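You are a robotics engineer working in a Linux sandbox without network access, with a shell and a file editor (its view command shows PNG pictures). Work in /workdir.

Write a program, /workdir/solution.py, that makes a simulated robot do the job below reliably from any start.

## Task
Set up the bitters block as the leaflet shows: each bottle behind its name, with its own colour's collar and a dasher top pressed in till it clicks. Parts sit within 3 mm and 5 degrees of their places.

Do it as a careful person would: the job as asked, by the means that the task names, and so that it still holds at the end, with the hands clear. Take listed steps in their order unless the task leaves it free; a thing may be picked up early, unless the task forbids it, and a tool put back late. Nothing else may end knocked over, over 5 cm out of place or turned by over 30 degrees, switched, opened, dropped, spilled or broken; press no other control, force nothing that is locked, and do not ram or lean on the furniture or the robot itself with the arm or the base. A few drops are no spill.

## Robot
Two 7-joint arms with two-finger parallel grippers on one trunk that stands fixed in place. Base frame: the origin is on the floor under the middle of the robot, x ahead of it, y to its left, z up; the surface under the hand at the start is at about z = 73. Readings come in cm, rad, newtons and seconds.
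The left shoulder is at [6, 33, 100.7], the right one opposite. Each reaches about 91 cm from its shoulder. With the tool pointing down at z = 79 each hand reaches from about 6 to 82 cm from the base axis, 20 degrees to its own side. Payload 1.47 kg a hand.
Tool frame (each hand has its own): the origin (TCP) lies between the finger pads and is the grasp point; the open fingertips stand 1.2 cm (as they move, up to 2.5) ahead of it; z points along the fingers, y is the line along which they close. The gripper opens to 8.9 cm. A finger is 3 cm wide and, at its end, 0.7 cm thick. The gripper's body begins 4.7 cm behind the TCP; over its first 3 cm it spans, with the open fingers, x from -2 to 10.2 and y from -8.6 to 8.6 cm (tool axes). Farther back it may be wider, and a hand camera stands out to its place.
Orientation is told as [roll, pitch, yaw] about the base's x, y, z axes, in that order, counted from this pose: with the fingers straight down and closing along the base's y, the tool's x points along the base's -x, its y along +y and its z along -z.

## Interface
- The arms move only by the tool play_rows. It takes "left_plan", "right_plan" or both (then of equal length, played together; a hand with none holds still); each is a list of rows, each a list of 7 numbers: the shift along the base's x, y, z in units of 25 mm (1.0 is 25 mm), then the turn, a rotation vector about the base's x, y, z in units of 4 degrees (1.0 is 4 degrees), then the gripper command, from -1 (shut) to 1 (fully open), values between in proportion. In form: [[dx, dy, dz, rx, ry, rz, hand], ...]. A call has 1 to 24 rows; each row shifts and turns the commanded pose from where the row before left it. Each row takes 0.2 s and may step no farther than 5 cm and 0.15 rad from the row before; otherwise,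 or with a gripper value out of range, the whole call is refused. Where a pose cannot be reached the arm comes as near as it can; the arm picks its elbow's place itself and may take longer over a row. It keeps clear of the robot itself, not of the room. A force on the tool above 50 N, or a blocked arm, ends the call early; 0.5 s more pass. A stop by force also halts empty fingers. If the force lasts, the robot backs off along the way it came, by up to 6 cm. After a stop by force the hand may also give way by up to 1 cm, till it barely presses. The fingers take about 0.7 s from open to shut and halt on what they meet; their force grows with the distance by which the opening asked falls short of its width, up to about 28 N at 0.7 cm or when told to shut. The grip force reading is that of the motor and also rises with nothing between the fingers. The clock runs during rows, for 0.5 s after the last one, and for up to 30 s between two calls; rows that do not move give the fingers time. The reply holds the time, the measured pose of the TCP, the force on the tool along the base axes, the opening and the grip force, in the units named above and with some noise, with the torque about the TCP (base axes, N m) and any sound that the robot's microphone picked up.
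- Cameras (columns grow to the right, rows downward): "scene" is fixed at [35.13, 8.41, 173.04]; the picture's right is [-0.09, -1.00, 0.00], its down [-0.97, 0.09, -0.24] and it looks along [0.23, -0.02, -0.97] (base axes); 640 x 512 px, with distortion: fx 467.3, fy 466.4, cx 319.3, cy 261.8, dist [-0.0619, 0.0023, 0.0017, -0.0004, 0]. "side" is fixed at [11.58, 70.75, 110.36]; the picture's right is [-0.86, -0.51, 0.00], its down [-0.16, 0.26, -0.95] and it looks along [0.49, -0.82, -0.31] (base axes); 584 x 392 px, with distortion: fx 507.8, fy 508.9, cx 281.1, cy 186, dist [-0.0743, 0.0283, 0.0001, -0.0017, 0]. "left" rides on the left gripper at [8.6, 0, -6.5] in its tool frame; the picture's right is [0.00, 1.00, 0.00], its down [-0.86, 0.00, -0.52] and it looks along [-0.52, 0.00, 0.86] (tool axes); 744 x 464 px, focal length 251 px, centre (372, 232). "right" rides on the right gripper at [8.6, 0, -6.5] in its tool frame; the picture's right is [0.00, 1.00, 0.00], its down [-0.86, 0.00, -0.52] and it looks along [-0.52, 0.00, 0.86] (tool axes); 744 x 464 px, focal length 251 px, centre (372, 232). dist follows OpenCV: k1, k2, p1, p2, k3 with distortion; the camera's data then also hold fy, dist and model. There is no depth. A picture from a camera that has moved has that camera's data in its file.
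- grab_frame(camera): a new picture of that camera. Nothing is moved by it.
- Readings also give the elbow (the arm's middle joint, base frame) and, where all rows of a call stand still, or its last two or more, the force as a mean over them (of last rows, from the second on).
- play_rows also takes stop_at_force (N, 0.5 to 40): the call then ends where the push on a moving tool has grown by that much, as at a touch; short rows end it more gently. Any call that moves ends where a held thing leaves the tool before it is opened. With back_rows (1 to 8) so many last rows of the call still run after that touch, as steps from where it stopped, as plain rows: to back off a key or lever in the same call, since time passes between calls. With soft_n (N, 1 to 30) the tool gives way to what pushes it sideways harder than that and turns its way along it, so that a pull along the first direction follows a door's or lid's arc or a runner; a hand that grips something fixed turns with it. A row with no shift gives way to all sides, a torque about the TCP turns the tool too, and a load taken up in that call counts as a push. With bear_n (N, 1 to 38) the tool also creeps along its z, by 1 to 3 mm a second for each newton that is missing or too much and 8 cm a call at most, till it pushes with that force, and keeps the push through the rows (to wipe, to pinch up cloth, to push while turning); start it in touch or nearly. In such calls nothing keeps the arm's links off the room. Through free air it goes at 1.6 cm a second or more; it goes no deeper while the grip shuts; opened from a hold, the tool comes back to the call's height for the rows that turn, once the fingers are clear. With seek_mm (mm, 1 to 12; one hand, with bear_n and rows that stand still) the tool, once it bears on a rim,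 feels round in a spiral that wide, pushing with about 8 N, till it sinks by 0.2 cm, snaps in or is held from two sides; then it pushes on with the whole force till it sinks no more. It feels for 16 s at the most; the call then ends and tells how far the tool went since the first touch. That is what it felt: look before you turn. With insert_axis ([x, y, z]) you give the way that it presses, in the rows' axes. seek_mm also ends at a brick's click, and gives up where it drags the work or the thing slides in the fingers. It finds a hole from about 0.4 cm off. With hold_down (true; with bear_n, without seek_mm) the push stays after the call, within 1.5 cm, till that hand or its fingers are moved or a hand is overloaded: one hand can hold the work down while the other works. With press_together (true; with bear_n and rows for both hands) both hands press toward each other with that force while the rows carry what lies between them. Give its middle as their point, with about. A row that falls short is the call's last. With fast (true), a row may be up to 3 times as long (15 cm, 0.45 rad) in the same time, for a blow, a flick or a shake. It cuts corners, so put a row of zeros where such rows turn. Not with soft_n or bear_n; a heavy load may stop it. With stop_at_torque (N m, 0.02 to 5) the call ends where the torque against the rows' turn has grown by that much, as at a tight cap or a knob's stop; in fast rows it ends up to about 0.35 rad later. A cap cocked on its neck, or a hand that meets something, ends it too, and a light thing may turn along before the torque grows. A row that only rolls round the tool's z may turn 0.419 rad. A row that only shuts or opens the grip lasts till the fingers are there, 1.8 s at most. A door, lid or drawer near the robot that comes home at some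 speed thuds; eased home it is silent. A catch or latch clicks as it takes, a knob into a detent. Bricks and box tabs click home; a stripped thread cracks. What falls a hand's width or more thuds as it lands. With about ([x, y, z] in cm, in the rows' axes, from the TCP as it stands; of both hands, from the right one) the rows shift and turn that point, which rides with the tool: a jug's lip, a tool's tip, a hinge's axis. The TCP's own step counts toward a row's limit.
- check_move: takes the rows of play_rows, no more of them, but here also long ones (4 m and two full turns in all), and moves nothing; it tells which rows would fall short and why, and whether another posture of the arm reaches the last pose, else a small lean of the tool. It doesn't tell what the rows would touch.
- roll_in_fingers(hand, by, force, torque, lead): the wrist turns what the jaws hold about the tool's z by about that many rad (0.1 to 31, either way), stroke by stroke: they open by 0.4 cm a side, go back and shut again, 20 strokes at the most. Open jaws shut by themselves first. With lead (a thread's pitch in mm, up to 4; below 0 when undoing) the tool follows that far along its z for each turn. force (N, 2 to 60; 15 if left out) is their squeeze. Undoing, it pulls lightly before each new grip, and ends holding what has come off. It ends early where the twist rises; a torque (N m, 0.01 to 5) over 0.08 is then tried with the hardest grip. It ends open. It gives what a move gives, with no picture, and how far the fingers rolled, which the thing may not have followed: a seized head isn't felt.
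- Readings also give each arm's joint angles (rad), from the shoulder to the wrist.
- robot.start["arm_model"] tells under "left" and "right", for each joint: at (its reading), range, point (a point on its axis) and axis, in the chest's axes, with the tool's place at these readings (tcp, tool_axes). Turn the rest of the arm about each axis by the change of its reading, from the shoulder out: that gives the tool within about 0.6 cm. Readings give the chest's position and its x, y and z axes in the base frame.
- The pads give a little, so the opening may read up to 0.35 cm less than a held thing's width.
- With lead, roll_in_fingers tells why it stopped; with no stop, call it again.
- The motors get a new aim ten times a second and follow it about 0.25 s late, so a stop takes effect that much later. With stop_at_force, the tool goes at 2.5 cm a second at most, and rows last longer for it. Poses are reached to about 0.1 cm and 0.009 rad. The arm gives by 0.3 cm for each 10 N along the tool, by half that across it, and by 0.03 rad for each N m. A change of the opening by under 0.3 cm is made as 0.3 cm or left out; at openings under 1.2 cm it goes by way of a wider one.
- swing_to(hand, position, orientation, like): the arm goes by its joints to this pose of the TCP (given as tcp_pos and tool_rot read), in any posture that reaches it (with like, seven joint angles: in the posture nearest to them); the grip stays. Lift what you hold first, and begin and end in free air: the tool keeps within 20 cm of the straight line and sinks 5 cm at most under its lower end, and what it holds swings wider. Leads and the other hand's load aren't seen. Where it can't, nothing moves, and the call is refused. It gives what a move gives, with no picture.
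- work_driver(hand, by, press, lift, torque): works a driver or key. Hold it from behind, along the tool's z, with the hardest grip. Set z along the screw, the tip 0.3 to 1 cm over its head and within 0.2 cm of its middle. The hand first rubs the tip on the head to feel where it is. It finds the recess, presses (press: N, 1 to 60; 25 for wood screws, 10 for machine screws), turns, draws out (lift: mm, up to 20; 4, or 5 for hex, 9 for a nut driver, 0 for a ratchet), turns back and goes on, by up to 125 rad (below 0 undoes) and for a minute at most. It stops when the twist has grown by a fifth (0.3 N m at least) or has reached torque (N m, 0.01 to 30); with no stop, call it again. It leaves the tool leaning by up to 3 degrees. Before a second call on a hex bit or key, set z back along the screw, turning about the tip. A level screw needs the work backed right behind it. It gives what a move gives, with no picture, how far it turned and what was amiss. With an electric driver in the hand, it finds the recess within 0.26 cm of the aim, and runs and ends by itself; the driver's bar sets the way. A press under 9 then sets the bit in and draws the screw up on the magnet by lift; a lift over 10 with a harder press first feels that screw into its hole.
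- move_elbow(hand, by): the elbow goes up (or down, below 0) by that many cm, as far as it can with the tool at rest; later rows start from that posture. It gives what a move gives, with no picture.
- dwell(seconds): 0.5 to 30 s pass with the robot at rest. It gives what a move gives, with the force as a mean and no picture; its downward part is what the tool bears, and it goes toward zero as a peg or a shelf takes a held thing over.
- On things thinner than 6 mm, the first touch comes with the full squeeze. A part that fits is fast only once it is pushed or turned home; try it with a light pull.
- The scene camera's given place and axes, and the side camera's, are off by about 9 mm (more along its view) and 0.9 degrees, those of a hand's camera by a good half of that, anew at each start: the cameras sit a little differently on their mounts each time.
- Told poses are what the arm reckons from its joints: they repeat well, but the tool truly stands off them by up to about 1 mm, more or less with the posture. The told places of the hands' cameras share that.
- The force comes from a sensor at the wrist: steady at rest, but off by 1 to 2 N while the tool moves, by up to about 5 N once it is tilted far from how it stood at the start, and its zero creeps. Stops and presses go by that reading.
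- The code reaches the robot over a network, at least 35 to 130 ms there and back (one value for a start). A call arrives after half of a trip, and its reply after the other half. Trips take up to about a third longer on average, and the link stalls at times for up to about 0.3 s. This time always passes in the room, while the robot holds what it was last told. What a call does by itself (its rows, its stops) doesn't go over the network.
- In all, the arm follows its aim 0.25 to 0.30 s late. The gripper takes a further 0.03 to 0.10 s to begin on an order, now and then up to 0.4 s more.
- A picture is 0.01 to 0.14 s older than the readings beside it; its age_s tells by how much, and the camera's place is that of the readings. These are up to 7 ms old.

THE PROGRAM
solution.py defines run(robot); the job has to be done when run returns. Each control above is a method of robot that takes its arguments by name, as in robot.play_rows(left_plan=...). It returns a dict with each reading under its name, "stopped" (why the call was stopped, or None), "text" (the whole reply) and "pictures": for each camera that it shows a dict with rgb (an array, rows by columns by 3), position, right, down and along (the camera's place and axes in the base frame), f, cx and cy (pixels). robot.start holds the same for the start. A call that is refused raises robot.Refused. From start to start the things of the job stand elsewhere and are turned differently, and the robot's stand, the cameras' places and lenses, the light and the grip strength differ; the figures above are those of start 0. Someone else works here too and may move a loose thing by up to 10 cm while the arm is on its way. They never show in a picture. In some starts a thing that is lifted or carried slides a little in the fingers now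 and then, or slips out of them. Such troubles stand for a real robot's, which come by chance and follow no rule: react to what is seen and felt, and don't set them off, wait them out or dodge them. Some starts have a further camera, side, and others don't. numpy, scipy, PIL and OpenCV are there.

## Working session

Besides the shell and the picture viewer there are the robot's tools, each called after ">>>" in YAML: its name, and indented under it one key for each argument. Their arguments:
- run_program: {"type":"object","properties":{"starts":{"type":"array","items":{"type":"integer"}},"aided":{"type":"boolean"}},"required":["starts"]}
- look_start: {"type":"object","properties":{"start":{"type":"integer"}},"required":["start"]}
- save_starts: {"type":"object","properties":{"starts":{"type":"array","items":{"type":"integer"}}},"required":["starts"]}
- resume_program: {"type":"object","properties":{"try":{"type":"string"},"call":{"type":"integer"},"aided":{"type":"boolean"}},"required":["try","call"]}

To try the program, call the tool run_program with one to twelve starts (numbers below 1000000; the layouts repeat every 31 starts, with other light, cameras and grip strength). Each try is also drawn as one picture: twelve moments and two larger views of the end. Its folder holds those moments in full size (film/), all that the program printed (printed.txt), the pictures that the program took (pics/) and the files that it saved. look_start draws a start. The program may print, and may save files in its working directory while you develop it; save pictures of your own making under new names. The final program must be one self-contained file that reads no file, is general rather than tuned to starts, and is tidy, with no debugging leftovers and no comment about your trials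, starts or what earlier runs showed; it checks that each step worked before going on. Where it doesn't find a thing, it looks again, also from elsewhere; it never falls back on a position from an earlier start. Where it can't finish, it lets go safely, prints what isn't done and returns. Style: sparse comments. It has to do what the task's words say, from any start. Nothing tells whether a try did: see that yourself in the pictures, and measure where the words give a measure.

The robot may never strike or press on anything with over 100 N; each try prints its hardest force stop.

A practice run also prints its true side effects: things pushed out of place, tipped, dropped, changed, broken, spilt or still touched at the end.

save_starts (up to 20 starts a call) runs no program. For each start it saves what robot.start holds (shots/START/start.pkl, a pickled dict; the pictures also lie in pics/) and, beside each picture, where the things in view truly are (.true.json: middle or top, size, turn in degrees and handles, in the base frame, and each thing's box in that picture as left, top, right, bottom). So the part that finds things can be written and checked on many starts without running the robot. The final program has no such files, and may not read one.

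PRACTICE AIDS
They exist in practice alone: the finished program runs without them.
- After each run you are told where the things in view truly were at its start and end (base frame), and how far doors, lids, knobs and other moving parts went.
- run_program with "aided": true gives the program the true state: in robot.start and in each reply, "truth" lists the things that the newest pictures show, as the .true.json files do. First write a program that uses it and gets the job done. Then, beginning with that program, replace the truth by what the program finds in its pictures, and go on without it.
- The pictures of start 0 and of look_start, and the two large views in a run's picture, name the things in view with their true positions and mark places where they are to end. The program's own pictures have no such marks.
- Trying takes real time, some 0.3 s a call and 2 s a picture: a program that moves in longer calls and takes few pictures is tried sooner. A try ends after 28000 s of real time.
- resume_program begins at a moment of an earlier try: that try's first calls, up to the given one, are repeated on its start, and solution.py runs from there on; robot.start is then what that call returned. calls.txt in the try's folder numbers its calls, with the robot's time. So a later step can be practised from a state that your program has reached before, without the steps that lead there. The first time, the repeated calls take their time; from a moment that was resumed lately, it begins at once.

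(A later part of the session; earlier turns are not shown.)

```bash
cd /workdir && cat dev/p3_job.py
```

```text
# ---------------------------------------------------------------- the job

SURE, PLAIN = .38, .15
SURVEY = [((50, 24, 101), -110, 15), ((54, 12, 100), -35, 25), ((54, 0, 95), -80, 25), ((54, 2, 95), 40, 18),
          ((60, 25, 98), 20, 25)]
SLANTS = (14, 20, 26, 32, 38, 44, 50)
SHOULDERS = Hold(1.4, 3.7, CAP)
SIDESTEPS = [np.zeros(3)] + [.26 * ahead(a) for a in (180, 0, 120, 300, 240, 60)]


class Seat(NamedTuple):
    """Where a thing goes: a point of its base (or of the bench), so far under the rim, and its tilt there."""
    base: Thing
    point: tuple
    depth: float = 0
    tilt: float = 0

    @property
    def pos(self):
        return self.base.world(self.point) if self.base else np.array(self.point)

    def headings(self, slant):
        return np.add((-15, 0, 15), 180 * (slant < 0)) if self.tilt else range(-180, 180, 15)

    def holding(self, thing):
        """A copy of the thing, standing in this seat."""
        other = thing.at(self.pos, np.eye(3))
        other.base = self.base
        return other


class Plan(NamedTuple):
    cost: float = np.inf
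    hand: Hand = None
    hold: Hold = None
    heading: float = 0
    slant: float = 0
    seat: Seat = None


def around(thing):
    """As far as the thing may have been moved."""
    return np.add(thing.pos[[0, 0, 1, 1]], (-16, 16, -16, 16))


class Job:
    def __init__(self, robot):
        self.robot, self.readings = robot, robot.start
        self.hands = [Hand(self, 'left'), Hand(self, 'right')]
        self.block, self.rack, self.leaflet = Block(), Rack(), Leaflet()
        self.bottles, self.collars, self.tops = ([kind(c) for c in COLOURS] for kind in (Bottle, Collar, Top))
        self.parts = self.bottles + self.collars + self.tops
        self.done, self.setbacks, self.mistakes = set(), [], []

    def known(self):
        return [t for t in (self.block, self.rack, *self.parts) if t.found]

    def resting(self):
        return [t for t in self.known() if all(t is not h.held for h in self.hands)]

    def obstacles(self, but=None):
        return [t for t in (*self.resting(), self.leaflet) if t is not but]

    def ceiling(self):
        return max([TABLE + MOUTH] + [t.corners()[:, 2].max() for t in self.resting()])

    def seat(self, thing):
        bottle = self.bottles[COLOURS.index(thing.colour)]
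        if thing is bottle:
            return Seat(self.block, (0, self.block.holes[thing.colour], HOLE_FLOOR), BLOCK_TOP - HOLE_FLOOR)
        depth = CORK if thing in self.tops else MOUTH - LEDGE
        return Seat(bottle, (0, 0, MOUTH - depth), depth)

    def is_seated(self, thing):
        seat = thing.found and thing.base and self.seat(thing)
        return bool(seat) and thing.base is seat.base and np.linalg.norm(thing.pos - seat.pos) < 1

    def could_rest(self, pos, R, thing):
        """Whether the thing has room at these places, and something to hold it up."""
        core = pos[..., None, :] + np.outer(np.linspace(.5, thing.middle, 3), R[:, 2])
        room = np.min([t.distance(core) for t in self.obstacles(thing)], (0, -1))
        drop = np.min([core[..., 2] - TABLE, self.block.distance(core), self.rack.distance(core)], (0, -1))
        return (room > .15) & (drop < max(solid[2] for solid in thing.solids) + .4)

    def free_seats(self, thing):
        """The empty seats that would take the thing."""
        seats = [Seat(self.rack, (0, y, RACK_FLOOR), RACK_TOP - RACK_FLOOR) for y in SOCKETS if thing in self.tops]
        seats.sort(key=lambda s: -s.pos[1])
        if self.block.found and (thing in self.bottles or all(map(self.is_seated, self.bottles))):
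            seats += [self.seat(t) for t in self.parts if type(t) is type(thing)]
        others = [t for t in self.resting() if type(t) is type(thing) and t is not thing]
        return [s for s in seats if s.base.found and all(np.linalg.norm(t.pos - s.pos) > 1.5 for t in others)]

    # ------------------------------------------------------------ finding

    def guesses(self, thing, views, area, thorough):
        """Groups of poses to try, the likeliest group first."""
        if thing.found:
            yield [self.seat(thing).holding(thing) if self.is_seated(thing) else thing]
            if thing.base:
                return
        if thing not in self.parts:
            turns, step = (range(-60, 61, 3), .4) if thing is self.block else (range(-90, 90, 5), .8)
            central = sorted(views, key=lambda v: abs(v.tool_pos[1]))[:3]
            yield candidates(central, thing, 0, TABLE, turns, area, 3, thing, step=step)
            return
        yield from ([seat.holding(thing)] for seat in self.free_seats(thing))
        loose = Seat(None, (0, 0, 0)).holding(thing)

        def likely(tilt, height):
            return candidates(views, loose, tilt, height, range(0, 360, 15) if tilt else [0], area, 4, thing,
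                              lambda pos, R: self.could_rest(pos, R, thing))
        for level in TABLE + np.array([0, 1.7, BLOCK_TOP] if thorough else [0]):
            if thorough or thing not in self.tops:
                yield likely(0, level)
            if thorough:
                yield [guess for tilt, height in thing.lying for guess in likely(tilt, level + height)]

    def fits(self, thing, guess, views, expected):
        """The guess fitted as it would rest and, failing that, free to tilt, and how sure each is (above 0 will do)."""
        if guess.base and guess.base is not self.rack:
            trials = [(guess, SEATED, thing.lookalike)]
        elif thing in self.parts:
            trials = [(guess, TURNING, SURE) if guess.lies else (guess.at(guess.pos, np.eye(3)), ON_TABLE, SURE),
                      (guess, LOOSE if len(views) > 1 else TILTING, SURE + PLAIN)]
        else:
            trials = [(guess, TURNING, SURE)]
        for start, sigma, needed in trials:
            fitted, quality = fit(views, start, sigma, thing)
            if thing in self.tops and guess.base in self.bottles:  # an open bottle shows its colour there
                quality -= 2 * shown(views, fitted.world(Top.face), guess.base.colour, thing)
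            if thing in self.parts and not expected:
                quality *= min(max(v.pixels(fitted.corners(), thing)[1].mean() for v in views) / .7, 1)
                quality *= bool(guess.base or self.could_rest(fitted.pos, fitted.R, thing))
                quality -= .06 * sum(t is thing and np.linalg.norm(fitted.pos - pos) < 1.5 for t, pos in self.mistakes)
            if fitted.corners()[:, 2].min() > TABLE - .6:
                yield quality - needed + (.08 if expected else -PLAIN * thing.found), fitted
            if quality > SURE + PLAIN:
                return

    def sighting(self, thing, views, area=BENCH, thorough=True):
        """How sure the views make of the thing's likeliest pose, and a copy of it at that pose."""
        best = (-1, None)
        for k, guesses in enumerate(self.guesses(thing, views, area, thorough)):
            fits = [f for guess in guesses for f in self.fits(thing, guess, views, thing.found and k == 0)]
            best = max([best, *fits], key=lambda f: f[0])
            if best[0] > (.08 if thing.found else PLAIN):
                break
        return best

    def update(self, thing, fitted):
        """Take over a fitted pose; what stands in the thing goes with it."""
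        for other in self.known():
            if other.base is thing:
                self.update(other, other.at(fitted.world((other.pos - thing.pos) @ thing.R), other.R))
        thing.pos, thing.R, thing.base, thing.found = fitted.pos, fitted.R, fitted.base, True

    def adopt(self, thing, fitted, views):
        self.update(thing, fitted)
        for view in views:
            view.shade(self.known())
        if thing is self.block and len(thing.holes) < 4:
            self.name_holes(views)
            self.leaflet.stand_behind(thing)

    def locate(self, thing, views, area=BENCH, thorough=True):
        sureness, fitted = self.sighting(thing, views, area, thorough)
        if sureness > 0:
            self.adopt(thing, fitted, views)
        return sureness > 0

    def name_holes(self, views):
        strips = self.block.world([[(-3.3, y + d, BLOCK_TOP) for d in np.linspace(-1.5, 1.5, 7)] for y in HOLES])
        order = linear_sum_assignment(np.transpose([shown(views, strips, c, self.block) for c in COLOURS]), maximize=True)[1]
        self.block.name_holes([COLOURS[k] for k in order])

    def survey(self, hand):
        """Look over the bench, and find how this hand's camera sits."""
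        self.make_way(hand)
        views = []
        for pos, heading, lean in SURVEY:
            with suppress(Trouble):
                hand.travel(Pose(np.multiply(pos, (1., hand.side, 1)), heading * hand.side, lean))
            views.append(hand.look())
        views.append(hand.view(self.robot.start['pictures'][hand.name]))
        marks = (self.block, self.rack, *self.bottles, *self.collars)
        calibrate_roughly(views)
        for view in views:
            view.shade(self.known())
        seen = [s for sureness, s in (self.sighting(t, views, thorough=False) for t in marks) if sureness > -.05]
        for view in views:
            view.shade(seen)
        calibrate(views, seen, (6, 4, 3, 2, 2))
        for view in views:
            view.shade(self.known())
        for thing in (*marks, *self.tops):
            self.locate(thing, views, thorough=False)

    def lookouts(self, thing):
        """Hands and poses for a search: round where the thing was last, then all over the bench."""
        last = thing.pos[:2] if thing.pos.any() else np.array([55., 0])
        spots = sorted(product((40, 56, 72), (-42, -21, 0, 21, 42)), key=lambda s: np.linalg.norm(s - last))
        free = sorted((h for h in self.hands if not h.held), key=lambda h: h.parked * 15 - h.side * last[1])
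        for hand in free:
            own = [last + (-3, 7), last + (-3, -7), last + (6, 0)] + [s for s in spots if s[1] * hand.side >= 0]
            for spot, turn in zip(own, cycle((-40, 40))):
                heading = hand.bearing(np.r_[spot, 0]) + turn
                pose = Pose(np.r_[spot, max(self.ceiling() + 5, 93)] - 5 * ahead(heading), heading, 22)
                if self.rate(hand, pose, None, None, 6) < 12:
                    yield hand, pose

    def search(self, thing):
        thing.found, views, best = False, [], (0, None)
        for hand, pose in self.lookouts(thing):
            self.make_way(hand)
            hand.opening = 8.9
            hand.travel(pose)
            views.append(hand.look())
            self.notice_changes(views[-1])
            if len(views) > 1:
                best = max(best, self.sighting(thing, views[-3:]), key=lambda f: f[0])
            if best[0] > np.interp(len(views), (3, 8), (PLAIN, .06)):
                return self.adopt(thing, best[1], views[-3:])
        self.mistakes.clear()
        raise Lost(f'the {thing} is nowhere to be seen')

    def notice_changes(self, view):
        """Tells whether a loose thing in plain view has been moved."""
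        changed = False
        for thing in self.resting():
            near = np.linalg.norm(thing.pos - view.pos) < 34
            if near and not thing.base and view.pixels(thing.corners(), thing)[1].mean() > .8:
                sureness, fitted = self.sighting(thing, [view], around(thing))
                if sureness > 0 and fitted.moved_from(thing):
                    self.adopt(thing, fitted, [view])
                    changed = True
        return changed

    def has_moved(self, thing, view):
        """Find the thing, and what it stands in, again in a fresh view."""
        before, chain = copy.copy(thing), [thing]
        while chain[0].base:
            chain.insert(0, chain[0].base)
        missed = [t for t in chain if not self.locate(t, [view], around(t))]
        if thing in missed:
            self.mistakes.append((missed[0], missed[0].pos))
            missed[0].found = False
            raise Trouble(f'the {missed[0]} is no longer where it was')
        return thing.moved_from(before)

    def see_in_hand(self, hand, view):
        """Find how the held thing sits in the fingers. It may have slid down; more than that has to be plain to see."""
        thing, best = hand.held.at(hand.held.pos, hand.held.R), -.1
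        pivot = thing.world([0, 0, hand.plan.hold.lowest + .8])
        for sigma, axes, swings in (((0, 0, .3, 0, 0, 0), np.eye(3), [0]), ((.3, .08, .3, .015, .01, 0), hand.R, [0]),
                                    ((.3, .08, .3, .015, .08, 0), hand.R, [0, .15, -.15])):
            fits = []
            for R, slide in product([rot(hand.R[:, 1] * swing) for swing in swings], (0, .35, .7)):
                start = thing.at(pivot + R @ (thing.pos - pivot) - UP * slide, R @ thing.R)
                fitted, quality = fit([view], start, sigma, hand.held, axes)
                fits.append((quality - slide / 15, fitted))
            quality, fitted = max(fits, key=lambda f: f[0])
            if quality > best + .3:
                hand.held.pos, hand.held.R = fitted.pos, fitted.R
            best = max(best, quality)
        hand.take(hand.held)

    # ------------------------------------------------------------ planning

    def rate(self, hand, pose, thing, base, opening):
        """A cost for coming down to this pose, from the posture and from how near the arm gets to other things."""
        cost, _, arm = hand.posture(pose)
        if arm is None or pose.pos[1] * hand.side < -27:
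            return np.inf
        spheres = hand_spheres(opening)
        points = np.vstack([pose.pos + spheres[:, :3] @ pose.R.T, arm[:, :3]])
        radii = np.r_[spheres[:, 3], arm[:, 3]]
        gaps = [(points[:, 2] - radii - TABLE + 1)[12:]]
        gaps += [(t.distance(points) - radii)[12 * (t is base):] for t in self.obstacles(thing)]
        gap = np.concatenate(gaps).min()
        cost += hand.posture(pose.level(max(pose.pos[2], 93)))[0]
        cost += sum(12 * np.exp(-pose.span(other, 1.5, 20) ** 2) for other in self.setbacks)
        return cost + (max(1.2 - gap, 0) / .4) ** 2 if gap > -.2 else np.inf

    def best_pose(self, hand, poses, thing, base, opening):
        """The cheapest of the poses, which may be given in any number of turns."""
        rated = []
        for pose in poses:
            off = (pose.heading - hand.bearing(pose.pos) + 180) % 360 - 180
            pose = pose._replace(heading=hand.bearing(pose.pos) + off)
            rated.append((self.rate(hand, pose, thing, base, opening) + (off / 120) ** 2, pose))
        return cheapest(rated)

    def grips(self, thing, holds, slants):
        """The ways to come at the thing, each at its best heading."""
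        options = [(range(-135, 136, 15), slant) for slant in slants]
        if thing.lies:
            options = [([thing.azimuth + turn], lean + side * thing.tilt)
                       for turn, side in ((0, 1), (180, -1)) for lean in range(-30, 46, 5)]
        for hand, hold, (headings, slant) in product(self.hands, holds, options):
            if abs(slant) > 12:
                poses = [grasp(thing, hold, h, slant) for h in headings]
                cost, pose = self.best_pose(hand, poses, thing, thing.base, hold.opening)
                if cost < 40:
                    strain = (pose.lean / 25 if thing.lies else (slant - 24) / 15) ** 2
                    yield Plan(cost + strain + .5 * hand.parked, hand, hold, pose.heading, slant)

    def plan(self, thing, seat):
        """The best grip for bringing the thing to the seat."""
        plans = [Plan()]
        for plan in self.grips(thing, thing.holds if seat.tilt else thing.holds[:1], SLANTS):
            if plan.slant > 0 or not seat.base:
                poses = [grasp(thing.at(seat.pos, turned(h, np.sign(plan.slant) * seat.tilt)), plan.hold, h, plan.slant)
                         for h in seat.headings(plan.slant)]
                cost = self.best_pose(plan.hand, poses, thing, seat.base, plan.hold.opening)[0]
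                plans.append(plan._replace(cost=plan.cost + cost, seat=seat))
        return cheapest(plans)

    def resting_places(self, thing):
        """Free places that both hands reach: one to stand in, one to lie in."""
        spots = np.array([(x, y, TABLE + .5) for x in range(40, 60) for y in range(-18, 19)], float)
        room = np.min([t.distance(spots) for t in self.obstacles(thing)], 0)
        x, y, _ = spots[np.argmax(np.minimum(room, 8) - .1 * np.linalg.norm(spots[:, :2] - (52, 0), axis=1))]
        tilt, height = thing.lying[0]
        standing = [Seat(None, (x, y, TABLE))]
        if thing in self.tops:
            standing = sorted((s for s in self.free_seats(thing) if s.base is self.rack), key=lambda s: abs(s.pos[1]))[:1]
        return standing + [Seat(None, (x - thing.middle / 2, y, TABLE + height), 0, tilt)]

    def route(self, thing):
        """Straight to the thing's seat if that goes well, else by way of a place where it can be taken anew."""
        plans = [self.plan(thing, self.seat(thing))]
        for rest in self.resting_places(thing):
            worthwhile = thing.lies or not rest.tilt and np.linalg.norm(rest.pos - thing.pos) > 6
            if worthwhile and cheapest(plans).cost > 14:
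                plan = self.plan(thing, rest)
                plans.append(plan._replace(cost=plan.cost + 10))
        return cheapest(plans)

    def clear_height(self, hand, pose):
        """The least height at which the hand and its load, in this pose, are well over everything."""
        load = hand.in_hand.corners()[::2]
        spheres = np.vstack([hand_spheres(hand.plan.hold.width), np.c_[load, np.zeros(len(load))]])
        levels = np.arange(TABLE, TABLE + 31, .75)
        points = pose.level(0).pos + spheres[:, :3] @ pose.R.T + levels[:, None, None] * UP
        near = [t for t in self.obstacles() if t.distance(points[0]).min() < 12 or t is self.leaflet]
        gaps = np.min([points[..., 2] - TABLE - 2] + [t.distance(points) for t in near], 0) - spheres[:, 3]
        return levels[(gaps < 1.2).any(1)].max(initial=TABLE) + .75

    def low_way(self, hand, goal):
        """A way to the goal that has the load no higher than need be."""
        options = []
        vias = [(hand.pos + goal.pos) / 2] + [goal.pos + self.block.R[:, 0] * d for d in (-9, 8)]
        for cost, way in sorted(hand.ways(goal, vias, 12), key=lambda w: w[0])[:5]:
            z = maximum_filter1d([self.clear_height(hand, p) for p in way], 3)
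            z[0], z[-1] = max(z[0], hand.pos[2]), max(z[-1], goal.pos[2])
            z = np.minimum(np.maximum.accumulate(z), np.maximum.accumulate(z[::-1])[::-1])
            way = [p.level(height) for p, height in zip(way, z)]
            options.append((cost + z.mean() + 50 * any(hand.posture(p)[0] == np.inf for p in way), way + [goal]))
        return cheapest(options)[1]

    # ------------------------------------------------------------ handling

    def make_way(self, hand):
        for other in self.hands:
            if other is not hand and not other.parked:
                self.rise(other)
                other.park()
        hand.parked = False

    def rise(self, hand):
        """Straight up, till the fingers and their load are over everything."""
        height = self.ceiling() + 1.5 + max(3, np.linalg.norm(hand.in_hand.pos) if hand.held else 0)
        if hand.pos[2] < height - .5:
            hand.move(hand.pose.level(height))

    def approach(self, thing, plan):
        """Come right over the thing, looking twice. Returns the pose for the grip, or None if things have changed."""
        if plan.cost == np.inf:
            raise Lost(f'the {thing} is out of reach')
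        hand = plan.hand
        self.make_way(hand)
        hand.opening = plan.hold.opening
        pose = grasp(thing, plan.hold, plan.heading, plan.slant)
        self.setbacks.append(pose)
        for go, height in ((hand.travel, max(self.ceiling() + 5, pose.pos[2] + 6)), (hand.move, pose.pos[2] + 3.5)):
            go(pose.level(height))
            view = hand.look()
            if self.has_moved(thing, view) | self.notice_changes(view):
                return self.rise(hand)
            pose = grasp(thing, plan.hold, plan.heading, plan.slant)
        if thing.lies:
            hand.move(pose.level(hand.pos[2]))
        hand.align(pose.pos)
        return pose

    def pick(self, thing, plan):
        """Tells whether the thing was still there to be taken as planned."""
        hand, pose = plan.hand, self.approach(thing, plan)
        if not pose:
            self.setbacks.pop()
            return False
        hand.shift((pose.pos - hand.pos) * UP, .5, stop_at_force=4)
        if hand.pos[2] > pose.pos[2] + .8:
            raise Trouble(f'the fingers met something on their way down to the {thing}')
        hand.grip(0)
        middle = thing.world([0, 0, plan.hold.lowest])
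        thing.pos, thing.base = thing.pos - hand.R[:, 1] * ((middle - hand.pos) @ hand.R[:, 1]), None
        hand.plan, hand.clicked = plan, False
        hand.take(thing)
        hand.check_hold()
        self.setbacks.pop()
        return True

    def carry(self, hand, seat):
        """Bring the held thing over the seat, by what the camera shows of the two."""
        thing = hand.held
        self.make_way(hand)
        for _ in range(4):
            poses = [hand.carrying(seat.pos, seat.tilt, h) for h in seat.headings(hand.slant)]
            cost, goal = self.best_pose(hand, poses, thing, seat.base, hand.plan.hold.opening)
            if cost == np.inf:
                raise Trouble(f'the {thing} cannot be brought to its place as it is held')
            back = (seat.base in (self.rack, *self.bottles)) * (2 * UP - (3 + goal.lean / 25) * ahead(goal.heading))
            hand.move(*self.low_way(hand, goal.moved(UP * (seat.depth + 1.3) + back)))
            view = hand.look()
            self.see_in_hand(hand, view)
            if not seat.base or not self.has_moved(seat.base, view):
                hand.move(hand.carrying(seat.pos + UP * (seat.depth + 1), seat.tilt, goal.heading))
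                return goal
        raise Trouble(f'the {seat.base} does not stay where it is')

    def lower(self, hand, seat):
        """Down till it touches; tells how far over the seat that is."""
        hand.shift(UP * (seat.pos[2] - hand.held.pos[2] - .7), .22, stop_at_force=5 if seat.base else 3)
        hand.check_hold()
        return hand.held.pos[2] - seat.pos[2]

    def insert(self, hand, seat):
        """Tells whether the held thing went in. Where it stays on the rim, it is lifted and tried a little to one side."""
        for step in SIDESTEPS:
            hand.align(seat.pos + turned(hand.heading) @ step, hand.in_hand.pos)
            if self.lower(hand, seat) < .5 or not seat.base:
                return True
            hand.bear(8)
            if self.lower(hand, seat) < min(seat.depth / 2, 1):
                return True
            hand.shift(.7 * UP)
        return False

    def place(self, hand, seat):
        thing, goal = hand.held, self.carry(hand, seat)
        if not self.insert(hand, seat):
            self.setbacks.append(goal)
            raise Trouble(f'the {thing} did not go in')
        clean = np.linalg.norm(thing.pos - seat.pos) < .55
        hand.held, thing.base = None, seat.base
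        thing.pos, thing.R = seat.pos, turned(thing.azimuth, seat.tilt)
        hand.grip(hand.plan.hold.opening)
        self.rise(hand)
        self.has_moved(thing, hand.look())
        thing.found = clean  # else it gets a closer look

    def press(self, top):
        """Push on the cap, with the spout between the fingers; tells whether it has clicked."""
        plan = cheapest([Plan(), *self.grips(top, [SHOULDERS], SLANTS[1:5])])
        hand, pose = plan.hand, self.approach(top, plan)
        if not pose:
            return False
        hand.grip(SHOULDERS.width)
        if not hand.shift((pose.pos - hand.pos - .95) * UP, .3, stop_at_force=4):
            self.mistakes.append((top, top.pos))
            top.found = False
            raise Trouble(f'the {top} is not on its bottle')
        axis = unit(-UP - .15 * ahead(hand.bearing(hand.pos)))  # the arm gives outward under load
        for force in (16, 27, 38, 46):
            if force < 40:
                hand.bear(force, axis)
            else:
                hand.shift(.7 * axis, .1)
            if any(h.clicked for h in self.hands):
                break
        hand.shift(axis * -max(hand.force[2], 0) / 11, .7)
        hand.grip(SHOULDERS.opening)
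        self.rise(hand)
        return any(h.clicked for h in self.hands)

    def recover(self, put_down):
        """Get clear after a trouble. What is still held stays in the hand, unless it is to be put down."""
        for hand in self.hands:
            for rest in self.resting_places(hand.held) if put_down and hand.holds() else ():
                with suppress(Trouble):
                    if hand.holds() and (rest.tilt or hand.plan.hold is hand.held.holds[0]):
                        self.place(hand, rest)
            with suppress(Trouble):
                if hand.held and not hand.holds():
                    hand.held.found, hand.held = False, None
                    hand.grip(min(max(hand.plan.hold.opening, hand.reading('width') + 1), 8.9))
                if hand.held:
                    hand.shift(3.5 * UP)
                else:
                    self.rise(hand)

    def attempt(self, thing):
        """Go on with the thing from where it is; tells whether it is in place now."""
        seat = self.seat(thing)
        for needed in (self.block, seat.base, thing.base, thing):
            if needed and not needed.found:
                self.search(needed)
        hand = next((h for h in self.hands if h.held), None)
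        if hand:
            self.place(hand, hand.plan.seat)
        elif not self.is_seated(thing):
            plan = self.route(thing)
            if self.pick(thing, plan):
                self.place(plan.hand, plan.seat)
        return self.is_seated(thing) and (thing not in self.tops or self.press(thing))

    def install(self, thing):
        for hand in self.hands:
            hand.clicked = False
        for turn in range(12):
            try:
                if self.attempt(thing):
                    return self.done.add(thing)
            except Trouble as trouble:
                print(f'Trouble: {trouble}.')
                self.recover(put_down=turn % 3 == 2 or isinstance(trouble, Lost))
                if isinstance(trouble, Lost):
                    return

    def work(self):
        for hand in self.hands:
            self.survey(hand)
        for thing in (self.block, self.rack, *self.parts):
            if not thing.found:
                with suppress(Lost if thing is not self.block else ()):
                    self.search(thing)
        for step in (self.bottles, self.collars, self.tops):
            for thing in step * 2:
                if thing not in self.done:
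                    self.install(thing)
            if not self.done.issuperset(step):
                raise Trouble('a step is left unfinished')

    def finish(self):
        self.recover(put_down=True)
        for hand in self.hands:
            with suppress(Trouble):
                hand.park()


def run(robot):
    job = Job(robot)
    try:
        job.work()
    except Trouble as trouble:
        print(f'Giving up: {trouble}.')
    job.finish()
    left = [str(t) for t in job.parts if t not in job.done]
    print(f'Not done: {", ".join(left)}.' if left else 'The bitters block is set up.')
```

```bash
cd /workdir && cat dev/p2_motion.py
```

```text
# ---------------------------------------------------------------- arms

class Pose(NamedTuple):
    """The fingers point down and, by lean, toward heading. The camera is on the heading's side."""
    pos: np.ndarray
    heading: float
    lean: float

    @property
    def R(self):
        return turned(self.heading, -self.lean) @ np.diag([1., -1, -1])

    def moved(self, by):
        return self._replace(pos=self.pos + by)

    def level(self, z):
        return self._replace(pos=np.r_[self.pos[:2], z])

    def toward(self, other, share):
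        return Pose(*(a + (b - a) * share for a, b in zip(self, other)))

    def span(self, other, length, angle):
        """How many steps of that length and angle lie between the two."""
        turn = np.hypot(other.heading - self.heading, other.lean - self.lean)
        return max(np.linalg.norm(other.pos - self.pos) / length, turn / angle)


def unit(v):
    return v / (np.linalg.norm(v) + 1e-9)


def cheapest(options):
    return min(options, key=lambda option: option[0])


def angle(a, b, axis):
    """From a to b about the axis, in rad."""
    return np.arctan2(np.cross(a, b) @ axis, a @ b)


def hand_spheres(opening):
    """Spheres (x, y, z, radius) that cover the hand; the first twelve are the fingers' ends."""
    tip, y = finger_tip(opening), opening / 2
    ends = [(x, s * (y + .35), tip - back, .5) for s in (1, -1) for x in (-1.15, 0, 1.15) for back in (.4, 1.5)]
    rest = [(x, s * (y + out), tip - back, r) for s in (1, -1) for x in (-.8, .8)
            for out, back, r in ((.7, 3, 1), (1.5, 4.5, 1.3), (2.4, 6, 1.7), (2.2, 8.5, 2))]
    body = [(0, -2.5, -7, 2.8), (0, 2.5, -7, 2.8), (0, -1.5, -11, 4.4), (0, 1.5, -11, 4.4), (0, 0, -16, 5),
            (0, 0, -21, 5.5), (0, 0, -25, 6), (8.8, 0, -7, 3), (6, 0, -10, 2)]
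    return np.array(ends + rest + body)


def grasp(thing, hold, heading, slant):
    """The pose for a grip in which the fingers stand at that slant to the thing's axis."""
    if thing.lies:
        heading += (thing.azimuth - heading + 90) % 180 - 90
    tilt = np.degrees(np.arctan2(thing.R[:, 2] @ ahead(heading), thing.R[2, 2]))
    across, _, axis = turned(heading, tilt).T
    side, tip = np.sign(slant), finger_tip(hold.width)
    behind = side * np.interp(abs(slant), (0, 22, 35, 55, 90), (1.5, .45, .3, -.2, -1))
    pose = Pose(thing.pos + hold.lowest * axis - behind * across, heading, slant - tilt)
    pose = pose.moved(-pose.R @ (-1.5 * side, 0, tip))
    lowest = (pose.pos + [(x, 0, tip) for x in (-1.5, 1.5)] @ pose.R.T)[:, 2].min()
    return pose.moved(UP * max(TABLE + .2 - lowest, 0))


class Hand:
    def __init__(self, job, name):
        self.job, self.robot, self.name = job, job.robot, name
        self.side = 1 if name == 'left' else -1
        self.shoulder = np.add(job.robot.start['arm_model'][name]['point'][0], job.robot.start['chest position'])
        self.heading, self.lean, self.opening = -180. * self.side, 0., 8.9
        self.mount, self.gain = np.zeros(6), None
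        self.home, self.parked = Pose(np.array([48, 42 * self.side, 102.]), 0, 12), False
        self.held = self.plan = self.in_hand = None
        self.clicked = False

    def reading(self, key):
        return self.job.readings[f'{self.name}_{key}']

    @property
    def pos(self):
        return np.array(self.reading('tcp_pos'))

    @property
    def R(self):
        return Rotation.from_euler('xyz', self.reading('tool_rot')).as_matrix() @ np.diag([-1., 1, -1])

    @property
    def pose(self):
        return Pose(self.pos, self.heading, self.lean)

    @property
    def force(self):
        return np.array(self.reading('contact_force'))

    def bearing(self, pos):
        return np.degrees(np.arctan2(*(pos - self.shoulder)[1::-1]))

    def posture(self, pose):
        """The arm with its elbow straight up: a cost that grows near its stretch, its stops and a straight wrist,
        its joint angles, and spheres that cover the forearm."""
        x, _, z = pose.R.T
        offset = unit(ahead(self.bearing(pose.pos)) - z * (z @ ahead(self.bearing(pose.pos))))
        for _ in range(8):
            wrist = pose.pos - 24.7 * z - 7.6 * offset
            reach, line = np.linalg.norm(wrist - self.shoulder), unit(wrist - self.shoulder)
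            above = unit(UP - line * line[2])
            rise = np.arccos(np.clip((reach ** 2 + 29.8 ** 2 - 35.1 ** 2) / (2 * reach * 29.8), -1, 1))
            upper = np.cos(rise) * line + np.sin(rise) * above
            elbow, hinge = self.shoulder + 29.8 * upper, np.cross(line, above)
            forearm = rot(-.222 * hinge) @ unit(wrist - elbow)
            offset = unit(offset + unit(forearm - z * (z @ forearm)))
        upper, wrist_hinge = rot(.176 * hinge) @ upper, unit(np.cross(z, forearm))
        bend, roll, twist = angle(z, forearm, wrist_hinge), angle(wrist_hinge, hinge, forearm), angle(x, offset, z)
        joints = [-self.side * np.radians(self.bearing(wrist)), angle(upper, UP, hinge), 0, angle(forearm, upper, hinge) % (2 * np.pi),
                  self.side * roll, bend, self.side * twist]
        if not 22 < reach < 64.4 or bend < .15 or abs(roll) > 2 or abs(twist) > 2.9:
            return np.inf, joints, None
        cost = (max(reach - 59, 0) / 3) ** 2 + (max(.55 - bend, 0) / .2) ** 2 + (max(abs(roll) - .9, 0) / .5) ** 2 \
            + (max(abs(twist) - 1.5, 0) / .8) ** 2
        return cost, joints, np.c_[np.linspace(wrist, elbow, 5), np.full(5, 6.5)]

    def rows(self, poses):
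        rows, pos, R = [], self.pos, self.R
        for pose in poses:
            turn = Rotation.from_matrix(pose.R @ R.T).as_rotvec(degrees=True)
            rows.append([*((pose.pos - pos) / 2.5), *(turn / 4), self.opening / 4.45 - 1])
            pos, R = pose.pos, pose.R
        return rows

    def play(self, rows, **options):
        """Tells why the arm stopped early, if it did."""
        for k in range(0, len(rows), 24):
            try:
                reply = self.robot.play_rows(**{f'{self.name}_plan': np.array(rows[k:k + 24]).tolist()}, **options)
            except self.robot.Refused as refusal:
                raise Trouble(f'the {self.name} arm refused a move: {refusal}')
            self.note(reply)
            if reply['stopped'] or 'out of reach' in reply['text']:
                return reply['stopped'] or 'out of reach'

    def note(self, reply):
        self.job.readings = reply
        self.clicked |= any(word in str(reply.get('heard')) for word in ('snap', 'click'))
        x, y, _ = self.R.T
        self.heading += (np.degrees(np.arctan2(y[0], -y[1])) - self.heading + 180) % 360 - 180
        self.lean = np.degrees(np.arctan2(x[2], x @ ahead(self.heading)))
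        if self.held:
            self.held.pos, self.held.R = self.pos + self.R @ self.in_hand.pos, self.R @ self.in_hand.R

    def move(self, *way):
        """Through free air, easing in and out, and slower with a load."""
        way = [self.pose, *way]
        spans = np.cumsum([0] + [a.span(b, 1.6 if self.held else 3.1, 5.3) + 1e-6 for a, b in zip(way, way[1:])])
        share = np.linspace(0, 1, int(spans[-1] + 2.8))[1:]
        columns = np.transpose([(*p.pos, p.heading, p.lean) for p in way])
        table = np.transpose([np.interp(share ** 2 * (3 - 2 * share) * spans[-1], spans, c) for c in columns])
        for k in range(0, len(table), 24):
            stopped = self.play(self.rows([Pose(row[:3], *row[3:]) for row in table[k:k + 24]]))
            if self.held:
                self.check_hold()
            if stopped:
                raise Trouble(f'the {self.name} arm did not get where it should ({stopped})')

    def ways(self, goal, vias, count):
        """Ways to the goal over one of the points, some with a change of lean that spares the wrist, and their costs."""
        for via, lean in product(vias, (0, -20, -10, 10)):
            before, after = (np.linalg.norm((via - pos)[:2]) + 1 for pos in (self.pos, goal.pos))
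            middle = self.pose.toward(goal, before / (before + after))
            middle = Pose(np.r_[via[:2], middle.pos[2]], middle.heading, middle.lean + lean)
            way = [a.toward(b, s) for a, b in ((self.pose, middle), (middle, goal)) for s in np.linspace(0, 1, count)]
            yield 12 * np.mean([min(self.posture(p)[0], 50) for p in way]) + 4 * bool(lean) + (before + after) / 8, way

    def travel(self, goal):
        self.move(*cheapest(self.ways(goal, [(self.pos + goal.pos) / 2], 7))[1])
        self.mend_posture(goal)

    def mend_posture(self, pose):
        """Straight moves let the elbow wander, till the shoulder meets its stop."""
        cost, joints, _ = self.posture(pose)
        if cost < np.inf and np.abs(np.subtract(joints, self.reading('joint angles'))).max() > .45:
            turn = Rotation.from_matrix(pose.R @ np.diag([-1, 1, -1])).as_euler('xyz')
            with suppress(self.robot.Refused):
                self.note(self.robot.swing_to(hand=self.name, position=pose.pos.tolist(), orientation=turn.tolist(),
                                              like=[float(q) for q in joints]))

    def park(self):
        if not self.parked:
            self.travel(self.home)
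            self.parked = True

    def shift(self, by, step=1., **options):
        """Shift the commanded pose; tells whether the move was stopped."""
        n = int(np.linalg.norm(by) / step) + 1
        return bool(self.play([[*(by / n / 2.5), 0, 0, 0, self.opening / 4.45 - 1]] * n, **options))

    def align(self, goal, point=np.zeros(3)):
        """Bring a point of the tool frame right over the goal."""
        for _ in range(3):
            error = (goal - self.pos - self.R @ point) * (1, 1, 0)
            if np.linalg.norm(error) < .06:
                return
            self.shift(.9 * error)

    def bear(self, force, axis=-UP, **options):
        self.play([[0] * 6 + [self.opening / 4.45 - 1]] * 8, bear_n=force, insert_axis=axis.tolist(), **options)

    def grip(self, opening):
        self.opening = opening
        self.shift(np.zeros(3))

    def take(self, thing):
        self.held, self.in_hand = thing, thing.at((thing.pos - self.pos) @ self.R, self.R.T @ thing.R)

    def holds(self):
        return self.held is not None and abs(self.reading('width') - self.plan.hold.width) < .45

    def check_hold(self):
        if not self.holds():
            raise Trouble(f'the {self.held} is not in the fingers')

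    @property
    def slant(self):
        axis = self.in_hand.R[:, 2]
        return np.degrees(np.arctan2(axis[0], -axis[2]))

    def carrying(self, pos, tilt, heading):
        """The pose that has the held thing at pos, with that tilt."""
        pose = Pose(pos, heading, self.slant - np.sign(self.slant) * tilt)
        return pose.moved(-pose.R @ self.in_hand.pos)

    def view(self, picture):
        view = View(picture, self.mount, self.reading('width'), self.gain)
        self.gain = view.gain
        return view

    def look(self):
        view = self.view(self.robot.grab_frame(camera=self.name)['pictures'][self.name])
        view.shade(self.job.known())
        return view
```

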